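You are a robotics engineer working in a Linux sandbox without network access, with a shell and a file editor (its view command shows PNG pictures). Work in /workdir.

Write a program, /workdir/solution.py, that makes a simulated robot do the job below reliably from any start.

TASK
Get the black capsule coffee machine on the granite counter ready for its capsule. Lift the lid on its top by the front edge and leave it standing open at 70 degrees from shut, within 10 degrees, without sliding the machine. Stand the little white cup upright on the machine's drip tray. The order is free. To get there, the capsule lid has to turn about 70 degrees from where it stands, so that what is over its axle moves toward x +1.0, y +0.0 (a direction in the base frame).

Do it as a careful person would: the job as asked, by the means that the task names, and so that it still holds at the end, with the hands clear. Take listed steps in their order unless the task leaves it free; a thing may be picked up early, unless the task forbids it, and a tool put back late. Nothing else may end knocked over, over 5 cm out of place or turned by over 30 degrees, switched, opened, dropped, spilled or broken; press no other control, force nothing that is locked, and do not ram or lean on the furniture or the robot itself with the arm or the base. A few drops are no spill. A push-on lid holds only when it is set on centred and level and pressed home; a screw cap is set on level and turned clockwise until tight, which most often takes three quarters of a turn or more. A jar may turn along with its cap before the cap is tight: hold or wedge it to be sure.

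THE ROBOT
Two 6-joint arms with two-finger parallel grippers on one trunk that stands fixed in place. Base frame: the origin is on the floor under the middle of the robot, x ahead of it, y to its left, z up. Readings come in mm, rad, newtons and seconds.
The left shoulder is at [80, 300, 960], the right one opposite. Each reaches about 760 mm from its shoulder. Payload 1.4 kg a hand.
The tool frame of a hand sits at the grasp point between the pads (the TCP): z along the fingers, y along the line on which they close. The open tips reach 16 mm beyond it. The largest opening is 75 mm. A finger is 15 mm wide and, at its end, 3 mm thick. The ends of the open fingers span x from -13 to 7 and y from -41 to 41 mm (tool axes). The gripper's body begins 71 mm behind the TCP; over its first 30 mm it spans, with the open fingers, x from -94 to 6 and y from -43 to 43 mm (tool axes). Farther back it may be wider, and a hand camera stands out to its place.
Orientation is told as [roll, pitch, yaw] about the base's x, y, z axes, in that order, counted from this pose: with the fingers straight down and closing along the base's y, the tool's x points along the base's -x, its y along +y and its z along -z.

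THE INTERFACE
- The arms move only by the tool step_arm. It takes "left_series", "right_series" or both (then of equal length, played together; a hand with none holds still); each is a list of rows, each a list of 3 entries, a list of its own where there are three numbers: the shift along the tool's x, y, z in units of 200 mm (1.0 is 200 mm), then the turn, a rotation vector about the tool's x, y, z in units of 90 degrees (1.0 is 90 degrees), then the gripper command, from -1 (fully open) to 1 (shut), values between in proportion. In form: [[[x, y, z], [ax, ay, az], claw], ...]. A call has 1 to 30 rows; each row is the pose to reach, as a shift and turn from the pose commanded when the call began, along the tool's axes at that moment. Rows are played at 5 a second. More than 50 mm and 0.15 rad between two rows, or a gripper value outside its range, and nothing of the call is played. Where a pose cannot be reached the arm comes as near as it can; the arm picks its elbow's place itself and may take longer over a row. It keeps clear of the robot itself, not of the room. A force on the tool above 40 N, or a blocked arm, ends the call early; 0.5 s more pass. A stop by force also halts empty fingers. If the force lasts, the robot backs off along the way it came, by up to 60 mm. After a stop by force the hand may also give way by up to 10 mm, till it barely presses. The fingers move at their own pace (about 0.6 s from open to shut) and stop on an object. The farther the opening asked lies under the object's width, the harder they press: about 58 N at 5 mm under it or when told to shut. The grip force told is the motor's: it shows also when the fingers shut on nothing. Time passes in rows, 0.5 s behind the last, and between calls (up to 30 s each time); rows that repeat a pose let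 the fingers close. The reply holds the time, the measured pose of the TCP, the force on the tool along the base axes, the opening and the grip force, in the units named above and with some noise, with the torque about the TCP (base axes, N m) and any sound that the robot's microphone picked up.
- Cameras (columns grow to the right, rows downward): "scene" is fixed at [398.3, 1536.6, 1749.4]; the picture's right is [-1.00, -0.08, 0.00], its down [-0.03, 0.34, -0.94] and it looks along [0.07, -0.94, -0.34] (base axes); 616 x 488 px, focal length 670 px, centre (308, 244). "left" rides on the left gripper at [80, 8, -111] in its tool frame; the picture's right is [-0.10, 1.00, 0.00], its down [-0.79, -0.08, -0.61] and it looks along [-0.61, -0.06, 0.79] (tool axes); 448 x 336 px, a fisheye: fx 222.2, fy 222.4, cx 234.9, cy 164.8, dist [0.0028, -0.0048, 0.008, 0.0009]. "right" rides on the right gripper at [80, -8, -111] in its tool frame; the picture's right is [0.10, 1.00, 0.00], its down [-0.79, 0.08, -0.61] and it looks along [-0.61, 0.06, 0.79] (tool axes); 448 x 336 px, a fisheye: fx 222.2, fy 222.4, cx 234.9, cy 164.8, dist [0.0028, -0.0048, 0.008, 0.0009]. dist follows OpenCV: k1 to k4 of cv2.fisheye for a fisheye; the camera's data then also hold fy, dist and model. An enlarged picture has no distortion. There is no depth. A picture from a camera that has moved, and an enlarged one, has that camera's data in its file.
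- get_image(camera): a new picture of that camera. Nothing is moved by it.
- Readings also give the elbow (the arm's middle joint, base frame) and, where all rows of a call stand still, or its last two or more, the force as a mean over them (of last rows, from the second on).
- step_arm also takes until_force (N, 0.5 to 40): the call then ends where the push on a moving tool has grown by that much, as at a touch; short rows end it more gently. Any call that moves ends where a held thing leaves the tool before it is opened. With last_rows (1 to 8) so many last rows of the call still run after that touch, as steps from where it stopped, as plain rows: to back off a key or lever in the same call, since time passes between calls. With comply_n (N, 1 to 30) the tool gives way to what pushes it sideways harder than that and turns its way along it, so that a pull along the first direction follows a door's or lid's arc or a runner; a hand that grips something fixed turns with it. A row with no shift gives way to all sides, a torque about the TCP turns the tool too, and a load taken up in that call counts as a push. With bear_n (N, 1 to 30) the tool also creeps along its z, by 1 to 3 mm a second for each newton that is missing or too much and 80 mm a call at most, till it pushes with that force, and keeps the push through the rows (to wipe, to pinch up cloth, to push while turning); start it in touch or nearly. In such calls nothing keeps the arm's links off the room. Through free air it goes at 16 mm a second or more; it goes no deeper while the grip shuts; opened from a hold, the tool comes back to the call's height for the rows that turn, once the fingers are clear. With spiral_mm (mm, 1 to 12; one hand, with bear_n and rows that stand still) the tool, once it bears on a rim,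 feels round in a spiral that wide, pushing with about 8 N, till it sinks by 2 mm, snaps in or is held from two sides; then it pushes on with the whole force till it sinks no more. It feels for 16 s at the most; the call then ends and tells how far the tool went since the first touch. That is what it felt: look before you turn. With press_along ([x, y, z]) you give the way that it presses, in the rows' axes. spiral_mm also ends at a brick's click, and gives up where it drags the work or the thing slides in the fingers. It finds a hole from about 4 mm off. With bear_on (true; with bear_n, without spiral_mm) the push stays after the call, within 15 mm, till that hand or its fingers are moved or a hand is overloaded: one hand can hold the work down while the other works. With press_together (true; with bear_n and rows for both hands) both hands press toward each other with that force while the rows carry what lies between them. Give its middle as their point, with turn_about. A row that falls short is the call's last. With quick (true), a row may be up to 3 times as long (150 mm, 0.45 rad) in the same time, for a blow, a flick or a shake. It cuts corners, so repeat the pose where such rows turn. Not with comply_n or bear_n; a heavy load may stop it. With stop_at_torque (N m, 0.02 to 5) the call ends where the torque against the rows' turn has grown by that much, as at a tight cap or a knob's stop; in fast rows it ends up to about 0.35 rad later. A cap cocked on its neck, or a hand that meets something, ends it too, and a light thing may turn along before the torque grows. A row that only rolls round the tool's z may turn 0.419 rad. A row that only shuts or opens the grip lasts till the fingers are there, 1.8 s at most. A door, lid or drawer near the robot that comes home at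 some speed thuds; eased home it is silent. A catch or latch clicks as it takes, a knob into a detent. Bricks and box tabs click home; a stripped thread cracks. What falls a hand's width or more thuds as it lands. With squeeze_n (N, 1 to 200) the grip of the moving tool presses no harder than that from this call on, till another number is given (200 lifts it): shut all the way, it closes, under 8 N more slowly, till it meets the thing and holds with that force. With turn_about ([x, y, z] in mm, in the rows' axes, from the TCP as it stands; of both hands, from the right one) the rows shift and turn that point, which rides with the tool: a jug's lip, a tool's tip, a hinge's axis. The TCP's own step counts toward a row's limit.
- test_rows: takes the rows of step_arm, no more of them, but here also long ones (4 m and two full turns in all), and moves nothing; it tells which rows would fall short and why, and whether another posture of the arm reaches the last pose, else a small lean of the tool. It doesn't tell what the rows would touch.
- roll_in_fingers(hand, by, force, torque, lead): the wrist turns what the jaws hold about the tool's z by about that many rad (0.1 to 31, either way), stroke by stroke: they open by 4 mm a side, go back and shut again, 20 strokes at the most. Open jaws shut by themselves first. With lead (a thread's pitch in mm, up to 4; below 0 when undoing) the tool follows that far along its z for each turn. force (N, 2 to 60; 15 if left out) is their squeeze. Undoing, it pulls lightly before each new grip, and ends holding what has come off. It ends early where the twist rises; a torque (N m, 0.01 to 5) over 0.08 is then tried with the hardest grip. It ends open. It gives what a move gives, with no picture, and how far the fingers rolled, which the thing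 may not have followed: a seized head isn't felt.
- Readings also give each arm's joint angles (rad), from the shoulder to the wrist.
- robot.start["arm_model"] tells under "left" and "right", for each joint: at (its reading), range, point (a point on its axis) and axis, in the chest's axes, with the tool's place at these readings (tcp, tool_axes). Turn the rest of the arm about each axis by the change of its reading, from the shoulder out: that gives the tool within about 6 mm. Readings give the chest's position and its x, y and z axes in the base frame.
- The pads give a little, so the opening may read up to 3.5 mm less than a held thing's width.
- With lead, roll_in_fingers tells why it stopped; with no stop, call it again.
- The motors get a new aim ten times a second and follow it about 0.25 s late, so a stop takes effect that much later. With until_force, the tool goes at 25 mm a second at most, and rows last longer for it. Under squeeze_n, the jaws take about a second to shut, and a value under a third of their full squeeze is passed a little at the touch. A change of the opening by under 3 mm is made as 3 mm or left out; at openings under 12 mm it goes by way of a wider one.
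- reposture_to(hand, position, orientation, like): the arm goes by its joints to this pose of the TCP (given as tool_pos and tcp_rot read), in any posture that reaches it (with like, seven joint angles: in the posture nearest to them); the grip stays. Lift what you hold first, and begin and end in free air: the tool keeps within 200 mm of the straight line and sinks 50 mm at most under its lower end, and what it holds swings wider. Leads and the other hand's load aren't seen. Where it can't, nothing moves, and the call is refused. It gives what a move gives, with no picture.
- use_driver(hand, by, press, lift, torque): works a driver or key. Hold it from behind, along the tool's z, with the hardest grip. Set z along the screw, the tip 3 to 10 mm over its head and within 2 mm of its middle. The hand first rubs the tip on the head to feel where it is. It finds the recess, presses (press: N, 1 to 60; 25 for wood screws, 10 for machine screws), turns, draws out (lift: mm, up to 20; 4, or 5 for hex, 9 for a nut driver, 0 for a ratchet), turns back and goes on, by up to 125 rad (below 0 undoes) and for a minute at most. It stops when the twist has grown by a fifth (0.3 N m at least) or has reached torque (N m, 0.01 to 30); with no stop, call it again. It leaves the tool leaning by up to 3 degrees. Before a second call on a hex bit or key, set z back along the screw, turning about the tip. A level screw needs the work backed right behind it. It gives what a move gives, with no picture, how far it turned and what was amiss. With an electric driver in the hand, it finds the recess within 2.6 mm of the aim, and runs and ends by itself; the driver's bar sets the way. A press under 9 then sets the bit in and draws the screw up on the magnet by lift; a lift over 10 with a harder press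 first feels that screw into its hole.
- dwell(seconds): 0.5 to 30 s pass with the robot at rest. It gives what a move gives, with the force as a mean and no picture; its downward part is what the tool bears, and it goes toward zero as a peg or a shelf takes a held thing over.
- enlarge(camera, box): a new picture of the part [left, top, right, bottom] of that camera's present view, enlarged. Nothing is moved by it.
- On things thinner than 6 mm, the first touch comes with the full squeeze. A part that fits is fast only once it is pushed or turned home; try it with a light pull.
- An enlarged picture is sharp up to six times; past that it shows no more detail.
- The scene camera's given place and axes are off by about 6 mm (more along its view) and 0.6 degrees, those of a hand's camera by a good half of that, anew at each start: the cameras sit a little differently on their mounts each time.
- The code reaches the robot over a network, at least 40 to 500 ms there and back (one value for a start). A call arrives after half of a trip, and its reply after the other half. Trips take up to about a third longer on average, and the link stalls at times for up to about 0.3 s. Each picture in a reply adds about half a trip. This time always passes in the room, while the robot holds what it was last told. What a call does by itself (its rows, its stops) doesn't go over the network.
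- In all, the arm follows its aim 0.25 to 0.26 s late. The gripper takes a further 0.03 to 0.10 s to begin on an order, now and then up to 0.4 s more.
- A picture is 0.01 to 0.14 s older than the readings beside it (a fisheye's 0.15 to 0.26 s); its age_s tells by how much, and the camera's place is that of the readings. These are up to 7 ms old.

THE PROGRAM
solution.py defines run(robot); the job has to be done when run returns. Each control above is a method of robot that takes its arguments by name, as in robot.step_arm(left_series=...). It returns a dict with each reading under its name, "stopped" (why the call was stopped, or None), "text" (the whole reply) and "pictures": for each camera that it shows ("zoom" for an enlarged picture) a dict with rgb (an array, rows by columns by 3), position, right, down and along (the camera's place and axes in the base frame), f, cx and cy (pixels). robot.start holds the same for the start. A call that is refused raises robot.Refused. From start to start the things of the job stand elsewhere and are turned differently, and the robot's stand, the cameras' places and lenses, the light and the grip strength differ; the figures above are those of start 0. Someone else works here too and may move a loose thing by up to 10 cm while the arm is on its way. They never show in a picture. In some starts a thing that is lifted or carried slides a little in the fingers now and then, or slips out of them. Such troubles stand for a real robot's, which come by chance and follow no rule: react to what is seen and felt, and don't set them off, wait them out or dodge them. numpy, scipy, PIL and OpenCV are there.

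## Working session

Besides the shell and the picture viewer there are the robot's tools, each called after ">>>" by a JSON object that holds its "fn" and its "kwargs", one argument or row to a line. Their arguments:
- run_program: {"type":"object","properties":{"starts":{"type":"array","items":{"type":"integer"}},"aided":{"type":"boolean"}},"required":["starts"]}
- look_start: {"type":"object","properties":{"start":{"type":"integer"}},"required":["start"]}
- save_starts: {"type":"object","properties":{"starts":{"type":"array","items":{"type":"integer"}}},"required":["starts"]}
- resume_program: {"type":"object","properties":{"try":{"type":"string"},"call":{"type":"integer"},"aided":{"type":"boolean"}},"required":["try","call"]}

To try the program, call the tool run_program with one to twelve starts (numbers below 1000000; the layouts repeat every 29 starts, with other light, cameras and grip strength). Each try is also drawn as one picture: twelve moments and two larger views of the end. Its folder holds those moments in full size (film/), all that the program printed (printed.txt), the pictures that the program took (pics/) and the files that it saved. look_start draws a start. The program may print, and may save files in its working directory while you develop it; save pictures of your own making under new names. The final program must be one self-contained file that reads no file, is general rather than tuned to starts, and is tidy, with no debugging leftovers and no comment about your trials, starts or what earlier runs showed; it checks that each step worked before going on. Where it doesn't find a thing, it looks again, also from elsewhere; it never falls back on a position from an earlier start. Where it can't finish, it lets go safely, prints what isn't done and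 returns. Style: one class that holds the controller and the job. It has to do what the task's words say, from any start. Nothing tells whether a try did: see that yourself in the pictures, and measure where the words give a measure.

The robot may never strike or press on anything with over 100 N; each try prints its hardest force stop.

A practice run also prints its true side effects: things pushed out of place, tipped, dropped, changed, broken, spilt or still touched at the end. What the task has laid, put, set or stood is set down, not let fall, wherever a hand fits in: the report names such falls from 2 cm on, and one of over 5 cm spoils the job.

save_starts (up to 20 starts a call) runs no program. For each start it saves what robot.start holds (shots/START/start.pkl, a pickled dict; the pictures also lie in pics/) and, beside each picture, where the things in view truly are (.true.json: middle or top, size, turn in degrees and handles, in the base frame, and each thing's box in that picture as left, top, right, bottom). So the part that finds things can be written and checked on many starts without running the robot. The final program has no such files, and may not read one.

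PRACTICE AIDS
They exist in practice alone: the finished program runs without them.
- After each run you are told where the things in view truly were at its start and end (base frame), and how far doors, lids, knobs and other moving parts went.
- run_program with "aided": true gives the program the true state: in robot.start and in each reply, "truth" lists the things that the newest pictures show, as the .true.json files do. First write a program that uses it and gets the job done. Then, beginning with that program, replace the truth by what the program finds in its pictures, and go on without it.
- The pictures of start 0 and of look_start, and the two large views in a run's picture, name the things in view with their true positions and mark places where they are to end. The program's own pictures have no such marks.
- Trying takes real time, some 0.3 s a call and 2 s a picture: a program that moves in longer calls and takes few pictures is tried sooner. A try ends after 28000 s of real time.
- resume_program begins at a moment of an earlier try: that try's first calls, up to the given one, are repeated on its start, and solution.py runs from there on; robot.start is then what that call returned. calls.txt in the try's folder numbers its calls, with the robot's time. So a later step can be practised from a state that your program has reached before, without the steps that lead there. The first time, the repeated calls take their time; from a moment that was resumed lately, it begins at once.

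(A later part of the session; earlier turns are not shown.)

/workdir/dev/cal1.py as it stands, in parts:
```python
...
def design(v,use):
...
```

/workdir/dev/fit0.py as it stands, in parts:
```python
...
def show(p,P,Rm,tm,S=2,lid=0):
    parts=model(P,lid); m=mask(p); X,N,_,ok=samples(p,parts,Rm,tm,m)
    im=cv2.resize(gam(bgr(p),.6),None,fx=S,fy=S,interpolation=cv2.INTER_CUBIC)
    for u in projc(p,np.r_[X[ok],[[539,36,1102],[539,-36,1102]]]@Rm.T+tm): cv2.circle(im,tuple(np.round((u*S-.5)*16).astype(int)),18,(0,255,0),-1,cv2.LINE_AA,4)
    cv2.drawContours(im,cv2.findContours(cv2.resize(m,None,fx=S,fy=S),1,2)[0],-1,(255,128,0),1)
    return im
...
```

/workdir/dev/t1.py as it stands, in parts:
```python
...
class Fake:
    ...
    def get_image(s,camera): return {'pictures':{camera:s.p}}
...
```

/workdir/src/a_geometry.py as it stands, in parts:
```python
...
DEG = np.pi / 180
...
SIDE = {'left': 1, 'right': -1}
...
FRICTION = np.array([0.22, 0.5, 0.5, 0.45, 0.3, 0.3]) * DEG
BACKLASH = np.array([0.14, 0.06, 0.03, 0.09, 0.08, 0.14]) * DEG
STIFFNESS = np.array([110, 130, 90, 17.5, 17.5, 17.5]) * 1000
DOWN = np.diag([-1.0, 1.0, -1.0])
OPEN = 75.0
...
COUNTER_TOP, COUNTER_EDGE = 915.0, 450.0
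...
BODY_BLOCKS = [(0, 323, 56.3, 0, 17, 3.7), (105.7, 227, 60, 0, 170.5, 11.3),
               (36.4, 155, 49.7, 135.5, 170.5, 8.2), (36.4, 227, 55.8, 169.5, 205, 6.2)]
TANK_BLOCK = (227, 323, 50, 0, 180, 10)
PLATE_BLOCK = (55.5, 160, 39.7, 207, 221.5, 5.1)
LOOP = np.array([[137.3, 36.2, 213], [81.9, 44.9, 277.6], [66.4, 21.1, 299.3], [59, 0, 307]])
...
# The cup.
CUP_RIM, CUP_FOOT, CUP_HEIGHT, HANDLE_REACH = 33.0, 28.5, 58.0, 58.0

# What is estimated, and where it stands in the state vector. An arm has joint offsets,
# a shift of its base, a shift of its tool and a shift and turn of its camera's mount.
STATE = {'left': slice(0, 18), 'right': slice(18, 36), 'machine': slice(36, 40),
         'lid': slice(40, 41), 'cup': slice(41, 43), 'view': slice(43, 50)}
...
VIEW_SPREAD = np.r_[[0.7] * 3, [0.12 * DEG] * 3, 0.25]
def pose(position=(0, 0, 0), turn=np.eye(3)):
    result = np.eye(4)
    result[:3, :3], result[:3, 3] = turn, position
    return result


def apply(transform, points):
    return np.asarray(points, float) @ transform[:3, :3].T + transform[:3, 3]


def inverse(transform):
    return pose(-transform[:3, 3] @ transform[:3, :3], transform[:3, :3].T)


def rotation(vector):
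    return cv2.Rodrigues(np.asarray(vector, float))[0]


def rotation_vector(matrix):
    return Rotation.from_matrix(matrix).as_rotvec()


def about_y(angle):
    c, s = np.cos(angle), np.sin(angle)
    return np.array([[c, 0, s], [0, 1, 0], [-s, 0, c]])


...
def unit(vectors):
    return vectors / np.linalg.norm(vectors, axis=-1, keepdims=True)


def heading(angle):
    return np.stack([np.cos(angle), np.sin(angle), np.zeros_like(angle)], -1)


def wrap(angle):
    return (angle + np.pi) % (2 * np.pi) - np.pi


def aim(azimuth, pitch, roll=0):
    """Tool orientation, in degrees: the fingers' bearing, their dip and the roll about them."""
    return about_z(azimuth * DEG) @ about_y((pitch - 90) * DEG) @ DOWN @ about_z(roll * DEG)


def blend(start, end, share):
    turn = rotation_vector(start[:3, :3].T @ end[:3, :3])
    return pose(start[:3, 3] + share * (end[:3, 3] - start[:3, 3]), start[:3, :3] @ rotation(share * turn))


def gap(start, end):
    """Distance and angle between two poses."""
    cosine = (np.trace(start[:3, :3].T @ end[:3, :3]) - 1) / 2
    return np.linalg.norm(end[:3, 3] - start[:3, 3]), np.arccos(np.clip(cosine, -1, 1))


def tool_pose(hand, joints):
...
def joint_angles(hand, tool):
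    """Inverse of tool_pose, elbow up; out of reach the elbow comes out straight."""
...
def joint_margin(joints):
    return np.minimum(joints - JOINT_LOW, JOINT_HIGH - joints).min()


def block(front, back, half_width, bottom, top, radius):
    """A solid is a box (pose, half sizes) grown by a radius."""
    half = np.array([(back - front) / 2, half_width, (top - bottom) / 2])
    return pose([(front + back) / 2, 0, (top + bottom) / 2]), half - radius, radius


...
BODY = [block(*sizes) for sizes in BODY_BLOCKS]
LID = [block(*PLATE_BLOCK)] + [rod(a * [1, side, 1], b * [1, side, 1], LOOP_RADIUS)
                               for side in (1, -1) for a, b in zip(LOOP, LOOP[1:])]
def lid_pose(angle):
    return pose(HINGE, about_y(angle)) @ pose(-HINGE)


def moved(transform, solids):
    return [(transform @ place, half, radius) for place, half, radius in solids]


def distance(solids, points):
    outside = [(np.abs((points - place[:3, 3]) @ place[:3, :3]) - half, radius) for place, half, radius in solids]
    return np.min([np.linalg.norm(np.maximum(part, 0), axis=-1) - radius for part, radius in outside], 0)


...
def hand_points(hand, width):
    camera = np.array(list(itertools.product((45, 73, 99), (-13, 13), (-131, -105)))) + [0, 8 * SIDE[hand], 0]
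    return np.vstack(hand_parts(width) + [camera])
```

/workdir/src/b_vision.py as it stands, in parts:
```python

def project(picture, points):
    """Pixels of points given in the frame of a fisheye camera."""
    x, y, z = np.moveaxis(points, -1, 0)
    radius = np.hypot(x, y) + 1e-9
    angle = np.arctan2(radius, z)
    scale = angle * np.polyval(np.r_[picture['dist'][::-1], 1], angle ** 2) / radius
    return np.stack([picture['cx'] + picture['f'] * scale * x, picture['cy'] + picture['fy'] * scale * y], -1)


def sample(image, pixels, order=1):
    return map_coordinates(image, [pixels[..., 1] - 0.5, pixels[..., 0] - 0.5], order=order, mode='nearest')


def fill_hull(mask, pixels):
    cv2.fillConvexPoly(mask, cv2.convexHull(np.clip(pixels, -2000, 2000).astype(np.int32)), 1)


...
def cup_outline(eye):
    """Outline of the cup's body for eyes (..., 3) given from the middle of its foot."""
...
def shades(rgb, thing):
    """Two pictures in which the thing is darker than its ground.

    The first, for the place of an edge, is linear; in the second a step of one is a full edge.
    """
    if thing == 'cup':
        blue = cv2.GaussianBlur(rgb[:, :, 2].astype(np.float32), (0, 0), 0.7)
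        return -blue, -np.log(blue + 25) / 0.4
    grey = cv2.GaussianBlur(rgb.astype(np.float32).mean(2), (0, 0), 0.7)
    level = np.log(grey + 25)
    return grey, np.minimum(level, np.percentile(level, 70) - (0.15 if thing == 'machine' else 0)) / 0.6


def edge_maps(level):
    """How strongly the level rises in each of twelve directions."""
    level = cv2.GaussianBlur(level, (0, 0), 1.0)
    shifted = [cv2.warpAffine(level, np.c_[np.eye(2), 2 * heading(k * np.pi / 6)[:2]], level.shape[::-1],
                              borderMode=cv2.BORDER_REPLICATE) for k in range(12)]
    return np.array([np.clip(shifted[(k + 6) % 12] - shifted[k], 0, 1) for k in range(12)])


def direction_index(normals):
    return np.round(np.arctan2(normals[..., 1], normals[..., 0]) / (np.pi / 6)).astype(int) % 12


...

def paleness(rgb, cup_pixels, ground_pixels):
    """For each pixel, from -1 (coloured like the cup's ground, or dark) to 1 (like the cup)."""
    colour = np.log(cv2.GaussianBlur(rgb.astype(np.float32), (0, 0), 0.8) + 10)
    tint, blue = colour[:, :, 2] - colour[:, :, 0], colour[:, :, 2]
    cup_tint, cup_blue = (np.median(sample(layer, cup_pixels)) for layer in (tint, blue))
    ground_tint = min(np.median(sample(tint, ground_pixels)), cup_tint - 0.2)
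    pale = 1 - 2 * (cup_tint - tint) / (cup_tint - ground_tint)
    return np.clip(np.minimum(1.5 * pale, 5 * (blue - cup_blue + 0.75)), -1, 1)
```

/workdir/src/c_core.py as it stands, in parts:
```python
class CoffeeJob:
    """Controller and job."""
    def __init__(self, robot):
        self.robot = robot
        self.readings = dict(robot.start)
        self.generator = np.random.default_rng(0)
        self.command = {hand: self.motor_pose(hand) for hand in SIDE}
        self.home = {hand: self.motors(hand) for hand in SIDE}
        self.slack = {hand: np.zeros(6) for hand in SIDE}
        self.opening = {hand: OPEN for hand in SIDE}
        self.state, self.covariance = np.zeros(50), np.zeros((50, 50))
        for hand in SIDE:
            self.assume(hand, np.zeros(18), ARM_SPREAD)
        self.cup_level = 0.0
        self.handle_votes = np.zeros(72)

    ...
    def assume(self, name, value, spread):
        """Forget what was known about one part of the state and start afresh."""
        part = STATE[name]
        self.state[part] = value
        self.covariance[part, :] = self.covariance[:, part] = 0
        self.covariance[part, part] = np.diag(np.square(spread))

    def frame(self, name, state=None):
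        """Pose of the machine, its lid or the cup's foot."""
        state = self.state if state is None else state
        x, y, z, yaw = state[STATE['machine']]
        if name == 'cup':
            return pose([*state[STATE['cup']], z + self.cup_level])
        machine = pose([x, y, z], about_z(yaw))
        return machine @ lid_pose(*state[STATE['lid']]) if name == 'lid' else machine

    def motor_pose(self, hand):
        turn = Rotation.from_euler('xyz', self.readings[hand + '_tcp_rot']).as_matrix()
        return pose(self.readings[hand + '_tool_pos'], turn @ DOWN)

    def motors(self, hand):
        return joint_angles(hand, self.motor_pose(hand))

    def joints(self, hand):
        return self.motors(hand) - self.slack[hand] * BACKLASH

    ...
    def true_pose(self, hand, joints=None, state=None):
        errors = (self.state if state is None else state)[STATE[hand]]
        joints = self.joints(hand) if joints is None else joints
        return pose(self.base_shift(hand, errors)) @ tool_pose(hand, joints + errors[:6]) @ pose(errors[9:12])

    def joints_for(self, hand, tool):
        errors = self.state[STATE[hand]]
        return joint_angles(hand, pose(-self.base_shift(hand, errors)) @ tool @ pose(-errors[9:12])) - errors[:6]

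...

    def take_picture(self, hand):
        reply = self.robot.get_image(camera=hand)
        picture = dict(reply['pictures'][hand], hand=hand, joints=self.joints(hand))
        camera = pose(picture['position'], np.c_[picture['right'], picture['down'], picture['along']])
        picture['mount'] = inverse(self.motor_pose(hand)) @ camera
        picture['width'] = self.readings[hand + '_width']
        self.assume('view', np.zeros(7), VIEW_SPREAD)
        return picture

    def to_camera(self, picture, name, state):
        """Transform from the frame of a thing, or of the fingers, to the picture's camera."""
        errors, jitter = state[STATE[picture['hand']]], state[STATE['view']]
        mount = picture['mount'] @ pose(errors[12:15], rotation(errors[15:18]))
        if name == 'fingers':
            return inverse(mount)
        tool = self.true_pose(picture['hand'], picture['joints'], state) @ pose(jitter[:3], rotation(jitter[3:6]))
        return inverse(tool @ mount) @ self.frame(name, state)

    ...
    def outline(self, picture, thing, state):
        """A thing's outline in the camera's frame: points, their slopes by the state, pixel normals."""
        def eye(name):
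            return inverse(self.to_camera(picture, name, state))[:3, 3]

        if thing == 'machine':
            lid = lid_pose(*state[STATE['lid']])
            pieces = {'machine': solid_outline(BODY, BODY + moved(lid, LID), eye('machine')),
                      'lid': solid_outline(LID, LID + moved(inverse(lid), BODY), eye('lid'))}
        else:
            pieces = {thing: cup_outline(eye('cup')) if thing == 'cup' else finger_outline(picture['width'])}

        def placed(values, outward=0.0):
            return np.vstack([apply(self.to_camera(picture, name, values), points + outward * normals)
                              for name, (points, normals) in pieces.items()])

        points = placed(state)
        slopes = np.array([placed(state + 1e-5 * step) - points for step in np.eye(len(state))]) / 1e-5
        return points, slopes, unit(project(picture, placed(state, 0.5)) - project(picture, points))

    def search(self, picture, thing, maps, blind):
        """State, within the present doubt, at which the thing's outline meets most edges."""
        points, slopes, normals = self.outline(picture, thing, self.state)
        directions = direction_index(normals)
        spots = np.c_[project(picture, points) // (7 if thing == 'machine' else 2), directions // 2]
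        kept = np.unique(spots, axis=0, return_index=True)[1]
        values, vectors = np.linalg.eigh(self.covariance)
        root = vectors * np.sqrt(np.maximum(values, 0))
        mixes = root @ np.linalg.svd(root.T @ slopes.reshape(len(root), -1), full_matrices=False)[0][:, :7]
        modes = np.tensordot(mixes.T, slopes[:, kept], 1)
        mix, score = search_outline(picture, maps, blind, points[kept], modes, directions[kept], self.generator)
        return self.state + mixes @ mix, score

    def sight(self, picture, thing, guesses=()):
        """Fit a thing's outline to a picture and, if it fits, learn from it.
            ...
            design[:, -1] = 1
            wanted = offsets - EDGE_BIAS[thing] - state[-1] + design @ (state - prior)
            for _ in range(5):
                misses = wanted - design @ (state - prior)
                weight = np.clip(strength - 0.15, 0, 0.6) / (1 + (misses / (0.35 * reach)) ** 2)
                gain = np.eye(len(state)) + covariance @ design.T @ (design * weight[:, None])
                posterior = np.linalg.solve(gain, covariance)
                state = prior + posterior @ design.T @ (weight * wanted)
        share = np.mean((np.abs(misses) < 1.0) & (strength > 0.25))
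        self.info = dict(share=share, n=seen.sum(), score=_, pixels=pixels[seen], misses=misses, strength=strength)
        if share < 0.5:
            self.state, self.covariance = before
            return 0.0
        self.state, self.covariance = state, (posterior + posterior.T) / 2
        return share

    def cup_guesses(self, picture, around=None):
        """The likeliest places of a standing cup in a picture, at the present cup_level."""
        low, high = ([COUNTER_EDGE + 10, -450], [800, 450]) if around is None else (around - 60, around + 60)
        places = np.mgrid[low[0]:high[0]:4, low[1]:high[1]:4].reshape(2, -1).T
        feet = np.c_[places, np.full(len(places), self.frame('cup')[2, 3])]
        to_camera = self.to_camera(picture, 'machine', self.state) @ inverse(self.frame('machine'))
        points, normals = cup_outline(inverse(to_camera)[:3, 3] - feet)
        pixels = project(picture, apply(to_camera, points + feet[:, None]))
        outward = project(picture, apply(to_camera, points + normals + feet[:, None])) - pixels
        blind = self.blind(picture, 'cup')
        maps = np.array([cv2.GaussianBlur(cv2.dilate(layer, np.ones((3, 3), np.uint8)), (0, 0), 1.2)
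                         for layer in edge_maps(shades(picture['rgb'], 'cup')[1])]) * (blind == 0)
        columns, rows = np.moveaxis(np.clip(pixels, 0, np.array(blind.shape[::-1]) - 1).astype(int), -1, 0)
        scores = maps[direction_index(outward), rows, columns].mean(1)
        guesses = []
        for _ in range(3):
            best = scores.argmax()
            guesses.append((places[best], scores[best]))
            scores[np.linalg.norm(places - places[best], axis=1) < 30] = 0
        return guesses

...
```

```bash
cd /workdir; python3 - <<'E'
s=open('src/b_vision.py').read()
s=s[:s.index('def paleness')]+'''def paleness(rgb, counter_pixels):
    """For each pixel, from -1 (coloured like the counter, or darker) to 1 (whiter than it)."""
    colour = np.log(cv2.GaussianBlur(rgb.astype(np.float32), (0, 0), 0.8) + 10)
    tint, blue = (layer - np.median(sample(layer, counter_pixels))
                  for layer in (colour[:, :, 2] - colour[:, :, 0], colour[:, :, 2]))
    return np.clip(np.minimum((tint - 0.15) / 0.1, (blue - 0.12) / 0.15), -1, 1), tint, blue
'''
open('src/b_vision.py','w').write(s)
s=open('src/c_core.py').read()
s=s[:s.index('    def cup_guesses')]
s=s.replace('''        self.cup_level = 0.0
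''','''        self.mount = {hand: inverse(self.motor_pose(hand)) @ camera_pose(robot.start['pictures'][hand])
                      for hand in SIDE}
        self.known = set()
        self.capsule = None
        self.cup_level = 0.0
''')
a=s.index('    def take_picture'); b=s.index('    def to_camera')
s=s[:a]+'''    def take_picture(self, hand):
        picture = self.robot.get_image(camera=hand)['pictures'][hand]
        motors = joint_angles(hand, camera_pose(picture) @ inverse(self.mount[hand]))
        self.assume('view', np.zeros(7), VIEW_SPREAD)
        return dict(picture, hand=hand, joints=motors - self.slack[hand] * BACKLASH, width=self.width(hand))

'''+s[b:]
s=s.replace("mount = picture['mount'] @ pose(","mount = self.mount[picture['hand']] @ pose(")
s=s.replace('''"""Transform from the frame of a thing, or of the fingers, to the picture's camera."""''','''"""Transform from the frame of a thing, of the fingers or of the room to the picture's camera."""''')
s=s.replace("return inverse(tool @ mount) @ self.frame(name, state)","return inverse(tool @ mount) @ (pose() if name == 'room' else self.frame(name, state))")
s=s.replace('''    def motors(self, hand):''','''    def width(self, hand):
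        return self.readings[hand + '_width']

    def motors(self, hand):''')
s=s.replace('''    def frame(self''','''    def doubt(self, name, spread):
        """Allow for a thing having moved by about so much."""
        self.covariance[STATE[name], STATE[name]] += np.diag(np.square(spread))

    def frame(self''')
s=s.replace("        if thing == 'machine':\n            lid =","        if thing in ('machine', 'lid'):\n            lid =")
s=s.replace("(7 if thing == 'machine' else 2)","(2 if thing in ('cup', 'fingers') else 7)")
s=s.replace('''        share = np.mean((np.abs(misses) < 1.0) & (strength > 0.25))
''','''        tolerance = np.maximum(1.0, 1.3 * picture['f'] / np.linalg.norm(points[seen], axis=1))
        fits = (np.abs(misses) < tolerance) & (strength > 0.25)
        if thing == 'lid':
            fits = fits[design[:, STATE['lid']].any(1)]
        share = fits.sum() / max(len(fits), 20)
''')
s+='''
    def counter_colours(self, picture):
        counter = np.mgrid[COUNTER_EDGE + 20:750:10, -350:350:10, COUNTER_TOP:COUNTER_TOP + 1].reshape(3, -1).T
        pixels = project(picture, apply(self.to_camera(picture, 'room', self.state), counter))
        return paleness(picture['rgb'], pixels[sample(self.blind(picture, 'cup'), pixels, 0) == 0])

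    def find_cup(self, picture, level, low, high):
        """Look for a standing cup with its foot at a level, between two corners of an area."""
        places = np.mgrid[low[0]:high[0]:4, low[1]:high[1]:4].reshape(2, -1).T
        feet = np.c_[places, np.full(len(places), self.frame('machine')[2, 3] + level)][:, None]
        to_camera = self.to_camera(picture, 'room', self.state)
        points, normals = cup_outline(inverse(to_camera)[:3, 3] - feet[:, 0])
        edge, wall = (project(picture, apply(to_camera, feet + points - inset * normals)) for inset in (0, 8))
        blind = self.blind(picture, 'cup')
        maps = np.array([cv2.GaussianBlur(cv2.dilate(layer, np.ones((3, 3), np.uint8)), (0, 0), 1.2)
                         for layer in edge_maps(shades(picture['rgb'], 'cup')[1])]) * (blind == 0)
        columns, rows = np.moveaxis(np.clip(edge, 0, np.array(blind.shape[::-1]) - 1).astype(int), -1, 0)
        whiteness = (1 + sample(self.counter_colours(picture)[0], wall[:, 15:]).mean(1)) / 2
        scores = maps[direction_index(edge - wall), rows, columns].mean(1) * whiteness
        self.cup_score = scores.max()
        if scores.max() < 0.6:
            return False
        place, former = places[scores.argmax()], self.frame('cup')[:2, 3]
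        self.cup_level = level
        if not self.sight(picture, 'cup', [('cup', place, [5, 5])]):
            return False
        if 'cup' not in self.known or np.linalg.norm(place - former) > 12:
            self.handle_votes[:] = 0
        self.known.add('cup')
        self.vote_on_handle(picture)
        return True

    def vote_on_handle(self, picture):
        """Add the picture's evidence for each bearing of the handle."""
        to_camera = self.to_camera(picture, 'cup', self.state)
        points, normals = cup_outline(inverse(to_camera)[:3, 3])
        hidden = self.blind(picture, 'cup')
        fill_hull(hidden, project(picture, apply(to_camera, points + 2 * normals)))
        pale = self.counter_colours(picture)[0]
        arc = np.linspace(-2.1, 2.1, 15)[:, None]

        def ring(radius):
            spots = heading(BEARINGS)[:, None] * (39 + radius * np.cos(arc))
            spots = project(picture, apply(to_camera, spots + [0, 0, 1] * (33.5 + radius * np.sin(arc))))
            return sample(pale, spots), sample(hidden, spots, 0) == 0

        (handle, seen), (beyond, _) = ring(15), ring(23)
        self.handle_votes += (seen * (handle - 0.5 * np.maximum(beyond, 0))).sum(1)

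    def handle(self):
        """Bearing of the cup's handle, and by how many votes it leads any other."""
        votes = (np.roll(self.handle_votes, 1) + 2 * self.handle_votes + np.roll(self.handle_votes, -1)) / 4
        bearing = BEARINGS[votes.argmax()]
        return bearing, votes.max() - votes[np.abs(wrap(BEARINGS - bearing)) > 30 * DEG].max()

    def find_capsule(self, picture):
        """Note where a gold capsule stands on the counter, if one is in view, to keep clear of it."""
        _, tint, _ = self.counter_colours(picture)
        gold = ((tint < -0.55) & (picture['rgb'][:, :, 0] > 70) & (self.blind(picture, 'cup') == 0))
        places = np.mgrid[COUNTER_EDGE + 20:800:4, -450:450:4].reshape(2, -1).T
        body = np.array(list(itertools.product((-9, 0, 9), (-9, 0, 9), (6, 14, 22))))
        points = np.c_[places, np.full(len(places), COUNTER_TOP)][:, None] + body
        pixels = project(picture, apply(self.to_camera(picture, 'room', self.state), points))
        scores = sample(cv2.GaussianBlur(gold.astype(np.float32), (0, 0), 1.5), pixels).mean(1)
        self.capsule_score = scores.max()
        if scores.max() > 0.5:
            self.capsule = places[scores > 0.95 * scores.max()].mean(0)
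'''
open('src/c_core.py','w').write(s)
s=open('src/b_vision.py').read()
s=s.replace('''

def project(''','''

def camera_pose(picture):
    return pose(picture['position'], np.c_[picture['right'], picture['down'], picture['along']])


def project(''',1).replace("(0.15 if thing == 'machine' else 0)","(0 if thing == 'fingers' else 0.15)")
open('src/b_vision.py','w').write(s)
s=open('src/a_geometry.py').read()
s=s.replace('''58.0, 58.0
''','''58.0, 58.0
CUP_WEIGHT = np.array([0, 0, 1.2])
BEARINGS = np.arange(72) * 5 * DEG
''').replace('''0.25]

''','''0.25]
# Blur moves an edge toward its darker side: pixels outward from the true outline.
EDGE_BIAS = {'machine': -0.8, 'lid': -0.8, 'fingers': -0.3, 'cup': 0.2}

''',1)
s+='''

def cup_points(bearing):
    """Points on the cup's rim, foot and handle, from the middle of its foot."""
    ring = heading(BEARINGS[::6])
    handle = heading(bearing) * [[48], [HANDLE_REACH], [48]] + [[0, 0, 15], [0, 0, 33], [0, 0, 52]]
    return np.vstack([ring * CUP_RIM + [0, 0, CUP_HEIGHT], ring * CUP_FOOT, handle])
'''
open('src/a_geometry.py','w').write(s)
E
cat > src/d_motion.py <<'E'

    # ---- Moving

    def obstacles(self, with_cup=True, with_counter=True):
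        solids = [block(COUNTER_EDGE, 1500, 1500, 0, COUNTER_TOP, 0)] if with_counter else []
        if 'machine' in self.known:
            solids += moved(self.frame('machine'), BODY + [block(*TANK_BLOCK)]) + moved(self.frame('lid'), LID)
        if self.capsule is not None:
            solids.append((pose([*self.capsule, COUNTER_TOP]), np.array([0, 0, 12]), 20))
        if with_cup and 'cup' in self.known:
            solids.append((self.frame('cup') @ pose([0, 0, 25]), np.array([22, 22, 13]), 25))
        return solids

    def send(self, hand, commands, **options):
        """Play commanded poses as rows; False if the robot cut the call short."""
        poses = []
        for start, end in zip([self.command[hand]] + commands, commands):
            count = int(max(np.array(gap(start, end)) / [40, 0.13])) + 1
            poses += [blend(start, end, (k + 1) / count) for k in range(count)]
        for first in range(0, len(poses), 30):
            steps = [inverse(self.command[hand]) @ goal for goal in poses[first:first + 30]]
            rows = [[list(step[:3, 3] / 200), list(rotation_vector(step[:3, :3]) / (np.pi / 2)),
                     1 - 2 * self.opening[hand] / OPEN] for step in steps]
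            before = self.motors(hand)
            reply = self.robot.step_arm(**{hand + '_series': rows}, **options)
            self.readings.update(reply)
            self.slack[hand] = np.clip(self.slack[hand] + (self.motors(hand) - before) / (0.3 * DEG), -1, 1)
            if reply['stopped'] or 'out of reach' in reply['text']:
                print(f'The {hand} arm stopped early:', reply['stopped'] or 'out of reach')
                self.command[hand] = self.motor_pose(hand)
                return False
            self.command[hand] = self.command[hand] @ steps[-1]
        return True

    def grip(self, hand, opening, rows=1):
        self.opening[hand] = opening
        return self.send(hand, [self.command[hand]] * rows)

    def follow(self, hand, path, force=(0, 0, 0)):
        """Run through joint goals, leading each joint by its friction and by the force to exert."""
        tip = tool_pose(hand, path[-1])[:3, 3]
        levers = np.array([tool_pose(hand, path[-1] + 1e-4 * step)[:3, 3] - tip for step in np.eye(6)]) / 1e-4
        load = levers @ force / STIFFNESS
        lead = joint_angles(hand, self.command[hand]) - self.motors(hand) - load
        commands = []
        for former, goal in zip([self.joints(hand)] + path, path):
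            way = np.sign(goal - former) * (np.abs(goal - former) > 0.05 * DEG)
            lead = np.where(way, way * np.clip(way * lead, 0.75 * FRICTION, 2.5 * FRICTION),
                            np.clip(lead, -0.6 * FRICTION, 0.6 * FRICTION))
            commands.append(tool_pose(hand, goal + lead + load + np.where(way, way, self.slack[hand]) * BACKLASH))
        return self.send(hand, commands)

    def slide(self, hand, goal, force=(0, 0, 0), tolerance=None, stride=30):
        """Move on a straight line, in strides that each make up for the one before.

        Returns how far from the goal the tool came to rest (infinite if it was stopped).
        """
        start = self.true_pose(hand)
        length, angle = gap(start, goal)
        count = int(max(length / 8, angle / 0.04)) + 1
        path = [self.joints_for(hand, blend(start, goal, (k + 1) / count)) for k in range(count)]
        for part in np.array_split(np.array(path), int(count * 8 / (stride + 8)) + 1):
            if not self.follow(hand, list(part), force):
                return np.inf
            miss = gap(self.true_pose(hand), self.true_pose(hand, part[-1]))[0]
            if miss > 20:
                return np.inf
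        for _ in range(4):
            if tolerance is None or miss < tolerance:
                break
            if not self.follow(hand, path[-1:], force):
                return np.inf
            miss = gap(self.true_pose(hand), goal)[0]
        return miss

    def clearance(self, hand, tools, solids, opening):
        points = hand_points(hand, opening)
        return np.array([distance(solids, apply(tool, points)).min() for tool in tools])

    def travel(self, hand, goal):
        """Go through free air, by way of a detour if the direct way is not clear."""
        start, solids, routes = self.true_pose(hand), self.obstacles(), []
        back, up = pose([-50, 0, 15]), pose([-30, 0, 70])
        for stops in ([], [back @ start], [back @ goal], [up @ start], [up @ goal], [back @ start, back @ goal],
                      [up @ start, up @ goal], [up @ start, self.park_pose(hand), up @ goal]):
            corners = [self.joints_for(hand, tool) for tool in [start] + stops + [goal]]
            if all(joint_margin(corner) > 0 for corner in corners[1:]):
                path = [joints for a, b in zip(corners, corners[1:]) for joints
                        in np.linspace(a, b, int(np.abs((b - a) / TRAVEL_STEP).max()) + 2)[1:]]
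                tools = [start] + [self.true_pose(hand, joints) for joints in path]
                free = self.clearance(hand, tools, solids, max(self.width(hand), self.opening[hand]))
                routes.append((min(0, free.min() - min(25, free[0] - 2, free[-1] - 2)), path))
        if not routes:
            return False
        shortfall, path = max(routes, key=lambda route: route[0])
        return shortfall > -15 and self.follow(hand, path + path[-1:])

    def park_pose(self, hand):
        return pose([COUNTER_EDGE - 60, 350 * SIDE[hand], COUNTER_TOP + 190], aim(0, 10))

    def park(self, hand):
        if not self.travel(hand, self.park_pose(hand)):
            self.slide(hand, self.true_pose(hand) @ pose([0, 0, -50]))
            return self.travel(hand, self.park_pose(hand))
        return True

    def at_machine(self, position, azimuth, pitch, roll=0):
        return self.frame('machine') @ pose(position, aim(azimuth, pitch, roll))

    def look(self, hand, tool):
        """Take a picture from a pose, with the fingers shut for a wider view; None if it is out of reach."""
        self.opening[hand] = 0.0
        return self.take_picture(hand) if self.travel(hand, tool) else None

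    def look_at_machine(self, hand, tool):
        picture = self.look(hand, tool)
        return picture is not None and self.sight_machine(picture)

    def sight_machine(self, picture):
        """Fit the machine; if that fails, fit it again in case it has been pushed."""
        place = self.state[STATE['machine']].copy()
        return bool(self.sight(picture, 'machine')
                    or self.sight(picture, 'machine', [('machine', place, [30, 30, 2, 6 * DEG])]))
E
cat > src/e_job.py <<'E'

    # ---- The job: getting ready

    def get_ready(self):
        """Raise both hands, see where their cameras sit, and find the machine."""
        for hand in SIDE:
            start = self.true_pose(hand)
            above = pose([min(start[0, 3], COUNTER_EDGE - 80), start[1, 3], COUNTER_TOP + 85], start[:3, :3])
            self.slide(hand, above, stride=200)
            for turn in (0, 25, -25):
                if self.travel(hand, self.park_pose(hand) @ pose(turn=rotation([turn * DEG, 0, 0]))):
                    if self.sight(self.take_picture(hand), 'fingers'):
                        break
        self.assume('lid', 0, [0.5 * DEG])
        guesses = [('machine', [COUNTER_EDGE + x, y, COUNTER_TOP, 0], [30, 25, 2, 7 * DEG])
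                   for x in (50, 120) for y in range(-150, 401, 50)]
        for hand, y, azimuth in (('right', -200, 20), ('left', 280, -20), ('right', -120, 5), ('left', 150, 15)):
            picture = self.look(hand, pose([COUNTER_EDGE - 55, y, COUNTER_TOP + 185], aim(azimuth, 45)))
            if picture is not None and self.sight(picture, 'machine', guesses) > 0.7:
                self.known.add('machine')
                self.find_capsule(picture)
                self.park(hand)
                return
            self.park(hand)
        raise RuntimeError('the coffee machine was not found')

    # ---- The job: the lid

    def lid_angle(self):
        return self.state[STATE['lid']][0] / DEG

    def measure_lid(self):
        """Measure how far the lid stands open, from a slanting view."""
        self.doubt('machine', [2, 2, 0, 0.4 * DEG])
        guesses = [('lid', angle * DEG, [6 * DEG]) for angle in range(2, 76, 10)]
        for position, azimuth, pitch in (([-50, -45, 255], 12, 10), ([-60, -90, 290], 25, 20), ([-50, 0, 225], 0, 5)):
            picture = self.look('left', self.at_machine(position, azimuth, pitch, -90))
            if picture is not None and self.sight(picture, 'lid', guesses):
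                print(f'The lid stands at {self.lid_angle():.0f} degrees.')
                return
        raise RuntimeError('the lid could not be seen')

    def release_catch(self, pitch):
        """Start the lid by spreading the fingers between the machine's top and the lid's front edge.

        The catch holds harder than the machine stands, so the force has to stay within the hand.
        """
        def on_ledge(opening):
            corner = self.at_machine([PLATE_BLOCK[0] - 0.5, -4, BODY_BLOCKS[-1][4]], 0, pitch, -90)
            return corner @ pose([3, LOWER * (opening / 2 + 2.5), -16])

        seat = on_ledge(38)
        if not self.look_at_machine('left', seat @ pose([0, 0, -60])):
            return
        self.grip('left', 38)
        seat = on_ledge(38)
        if self.slide('left', seat @ pose([0, 0, -7]), tolerance=1.5) < 5:
            press = self.frame('machine')[:3, :3] @ [3.5, 0, -3]
            self.slide('left', seat, [0, 0, -2])
            self.slide('left', seat, press)
            self.grip('left', 50)
            self.slide('left', on_ledge(50), press)
            for opening in (55, 59, 63, 67, 71, OPEN):
                self.grip('left', opening, rows=3)
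            if self.width('left') > OPEN - 3:
                swing = apply(self.frame('machine') @ lid_pose(19 * DEG), LOOP[-1]) - \
                    apply(self.frame('machine') @ lid_pose(5 * DEG), LOOP[-1])
                self.slide('left', pose(swing) @ on_ledge(OPEN), 3 * unit(swing), stride=12)
            else:
                self.grip('left', 50)
        self.slide('left', self.true_pose('left') @ pose([0, 0, -75]))
        self.assume('lid', 20 * DEG, [15 * DEG])

    def raise_lid(self, target):
        """Put the shut fingertips under the lid's front edge and lift it along its arc."""
        def under_edge(angle):
            spot = apply(lid_pose(angle * DEG), [PLATE_BLOCK[0] + 14, 0, PLATE_BLOCK[3] - 2])
            return self.at_machine(spot, 0, 8, -90) @ pose([3, 0, -16])

        angle = max(self.lid_angle() - 7, 4)
        entry = under_edge(angle)
        self.opening['left'] = 0.0
        if not self.travel('left', entry @ pose([0, 0, -55])):
            return
        if self.slide('left', entry @ pose([0, 0, -25]), tolerance=2.5) < 6 and self.slide('left', entry) < 10:
            for angle in np.linspace(angle, target, int((target - angle) / 7) + 2)[1:]:
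                push = self.frame('machine')[:3, :3] @ about_y(angle * DEG) @ [0, 0, 3]
                if self.slide('left', under_edge(angle), push, tolerance=2 if angle == target else 6) > 15:
                    break
        self.assume('lid', angle * DEG, [10 * DEG])
        self.slide('left', self.true_pose('left') @ pose([0, 0, -70]))

    def open_lid(self):
        self.look_at_machine('left', self.at_machine([-105, 120, 235], -20, 45))
        self.look_at_machine('left', self.at_machine([-65, -50, 200], 0, 15, -60))
        self.look_at_machine('left', self.at_machine([-70, 0, 300], 0, 35, -90))
        pitches = itertools.cycle((36, 39, 34))
        for _ in range(7):
            if self.lid_angle() < 11:
                self.release_catch(next(pitches))
            elif self.lid_angle() < 65:
                self.raise_lid(70)
            else:
                break
            self.measure_lid()

    def work(self):
        self.get_ready()
        self.open_lid()
        self.park('left')


def run(robot):
    CoffeeJob(robot).work()
E
python3 - <<'E'
s=open('/workdir/src/a_geometry.py').read()
s=s.replace("DOWN = np.diag","TRAVEL_STEP = np.array([3, 3, 4.5, 6, 6, 7]) * DEG\nLOWER = 1\nDOWN = np.diag")
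open('/workdir/src/a_geometry.py','w').write(s)
E
cat > dev/debug.py <<'E'


import pickle, time
np.set_printoptions(precision=1, suppress=True, linewidth=220)
LOG = []
def _wrap(name, show):
    f = getattr(CoffeeJob, name)
    def g(self, *a, **k):
        r = f(self, *a, **k); show(self, r, *a, **k); return r
    setattr(CoffeeJob, name, g)
def _m(J, T): return (inverse(J.frame('machine')) @ T)[:3, 3] if 'machine' in J.known else T[:3, 3]
def _pic(J, p, hand):
    LOG.append(dict(p, state=J.state.copy(), cov=J.covariance.copy(), level=J.cup_level, fits=[], home=J.home, mount=J.mount, t=J.readings['time_s']))
def _sight(J, r, p, thing, guesses=()):
    LOG[-1]['fits'].append((thing, r, J.state.copy(), J.cup_level))
    x = J.state
    print('   sight', len(LOG) - 1, p['hand'][0], thing, round(J.info['share'], 2) if hasattr(J, 'info') else None, 'OK' if r else 'REJ', {'cup': x[41:43], 'fingers': x[STATE[p['hand']]][12:15]}.get(thing, np.r_[x[36:39], x[39:41] / DEG]))
def _slide(J, r, hand, goal, force=(0, 0, 0), **k):
    print('   slide', hand[0], _m(J, goal), 'err', J.true_pose(hand)[:3, 3] - goal[:3, 3], round(r, 1), 'F', np.array(J.readings[hand + '_ft_force']), 'w', J.width(hand), 't', J.readings['time_s'])
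def _travel(J, r, hand, goal):
    if not r: print('   TRAVEL FAILED', hand, _m(J, goal), np.degrees(J.joints_for(hand, goal)))
def _grip(J, r, hand, opening, **k):
    print('   grip', hand[0], opening, J.width(hand), J.readings[hand + '_gripper_force'], _m(J, J.true_pose(hand)), 'F', np.array(J.readings[hand + '_ft_force']))
def _send(J, r, hand, *a, **k):
    x = [l for l in J.readings['text'].split('\n') if not l.startswith(('left_', 'right_', 'time_s', 'chest', 'left joints', 'right joints', 'stops so far'))]
    if x: print('   TEXT', x)
def _cup(J, r, p, *a):
    print('   find_cup', r, round(J.cup_score, 2), 'handle', np.array(J.handle()) / [DEG, 1])
def _caps(J, r, p): print('   capsule', J.capsule, round(J.capsule_score, 2))
for n, f in dict(take_picture=_pic, sight=_sight, slide=_slide, travel=_travel, grip=_grip, send=_send, find_cup=_cup, find_capsule=_caps).items(): _wrap(n, f)
def run(robot):
    J = CoffeeJob(robot)
    try: J.work()
    finally:
        for h in SIDE: print('   cal', h, np.degrees(J.state[STATE[h]][:6]), J.state[STATE[h]][6:15])
        pickle.dump(LOG, open('log.pkl', 'wb'))
E
cat > mk.sh <<'E'
cd /workdir; cat src/a_geometry.py src/b_vision.py src/c_core.py src/d_motion.py src/e_job.py > src/all.py
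if [ "$1" = final ]; then cp src/all.py solution.py; else cat src/all.py dev/debug.py > solution.py; fi
E
sh mk.sh; python3 -c "
exec(open('/workdir/src/all.py').read())
print(aim(0,36,-90))"
```

```text
[[-3.59914664e-17 -5.87785252e-01  8.09016994e-01]
 [-1.00000000e+00  6.12323400e-17  0.00000000e+00]
 [-4.95380036e-17 -8.09016994e-01 -5.87785252e-01]]
```

```bash
cd /workdir; ls; cat mk.sh; wc -l src/*.py dev/*.py
```

```text
dev
mk.sh
pics
runs
shots
solution.py
src
start0
v
cd /workdir; cat src/a_geometry.py src/b_vision.py src/c_core.py src/d_motion.py src/e_job.py > src/all.py
if [ "$1" = final ]; then cp src/all.py solution.py; else cat src/all.py dev/debug.py > solution.py; fi
   200 src/a_geometry.py
   836 src/all.py
   162 src/b_vision.py
   237 src/c_core.py
   123 src/d_motion.py
   114 src/e_job.py
    71 dev/ba.py
    93 dev/base.py
    26 dev/c2.py
    13 dev/cal0.py
    37 dev/cal1.py
    16 dev/cal2.py
    20 dev/cal3.py
    36 dev/debug.py
    12 dev/e1.py
    18 dev/e10.py
    21 dev/e11.py
    22 dev/e12.py
    29 dev/e13.py
    17 dev/e14.py
    16 dev/e2.py
    24 dev/e3.py
    24 dev/e4.py
    23 dev/e5.py
    24 dev/e6.py
    30 dev/e7.py
    30 dev/e8.py
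    18 dev/e9.py
   113 dev/fit0.py
    48 dev/fit1.py
    31 dev/fit2.py
    24 dev/k2.py
    25 dev/kin.py
    26 dev/t1.py
    16 dev/t2.py
    17 dev/t3.py
    41 dev/u.py
    22 dev/views.py
     8 dev/z.py
  2663 total
```

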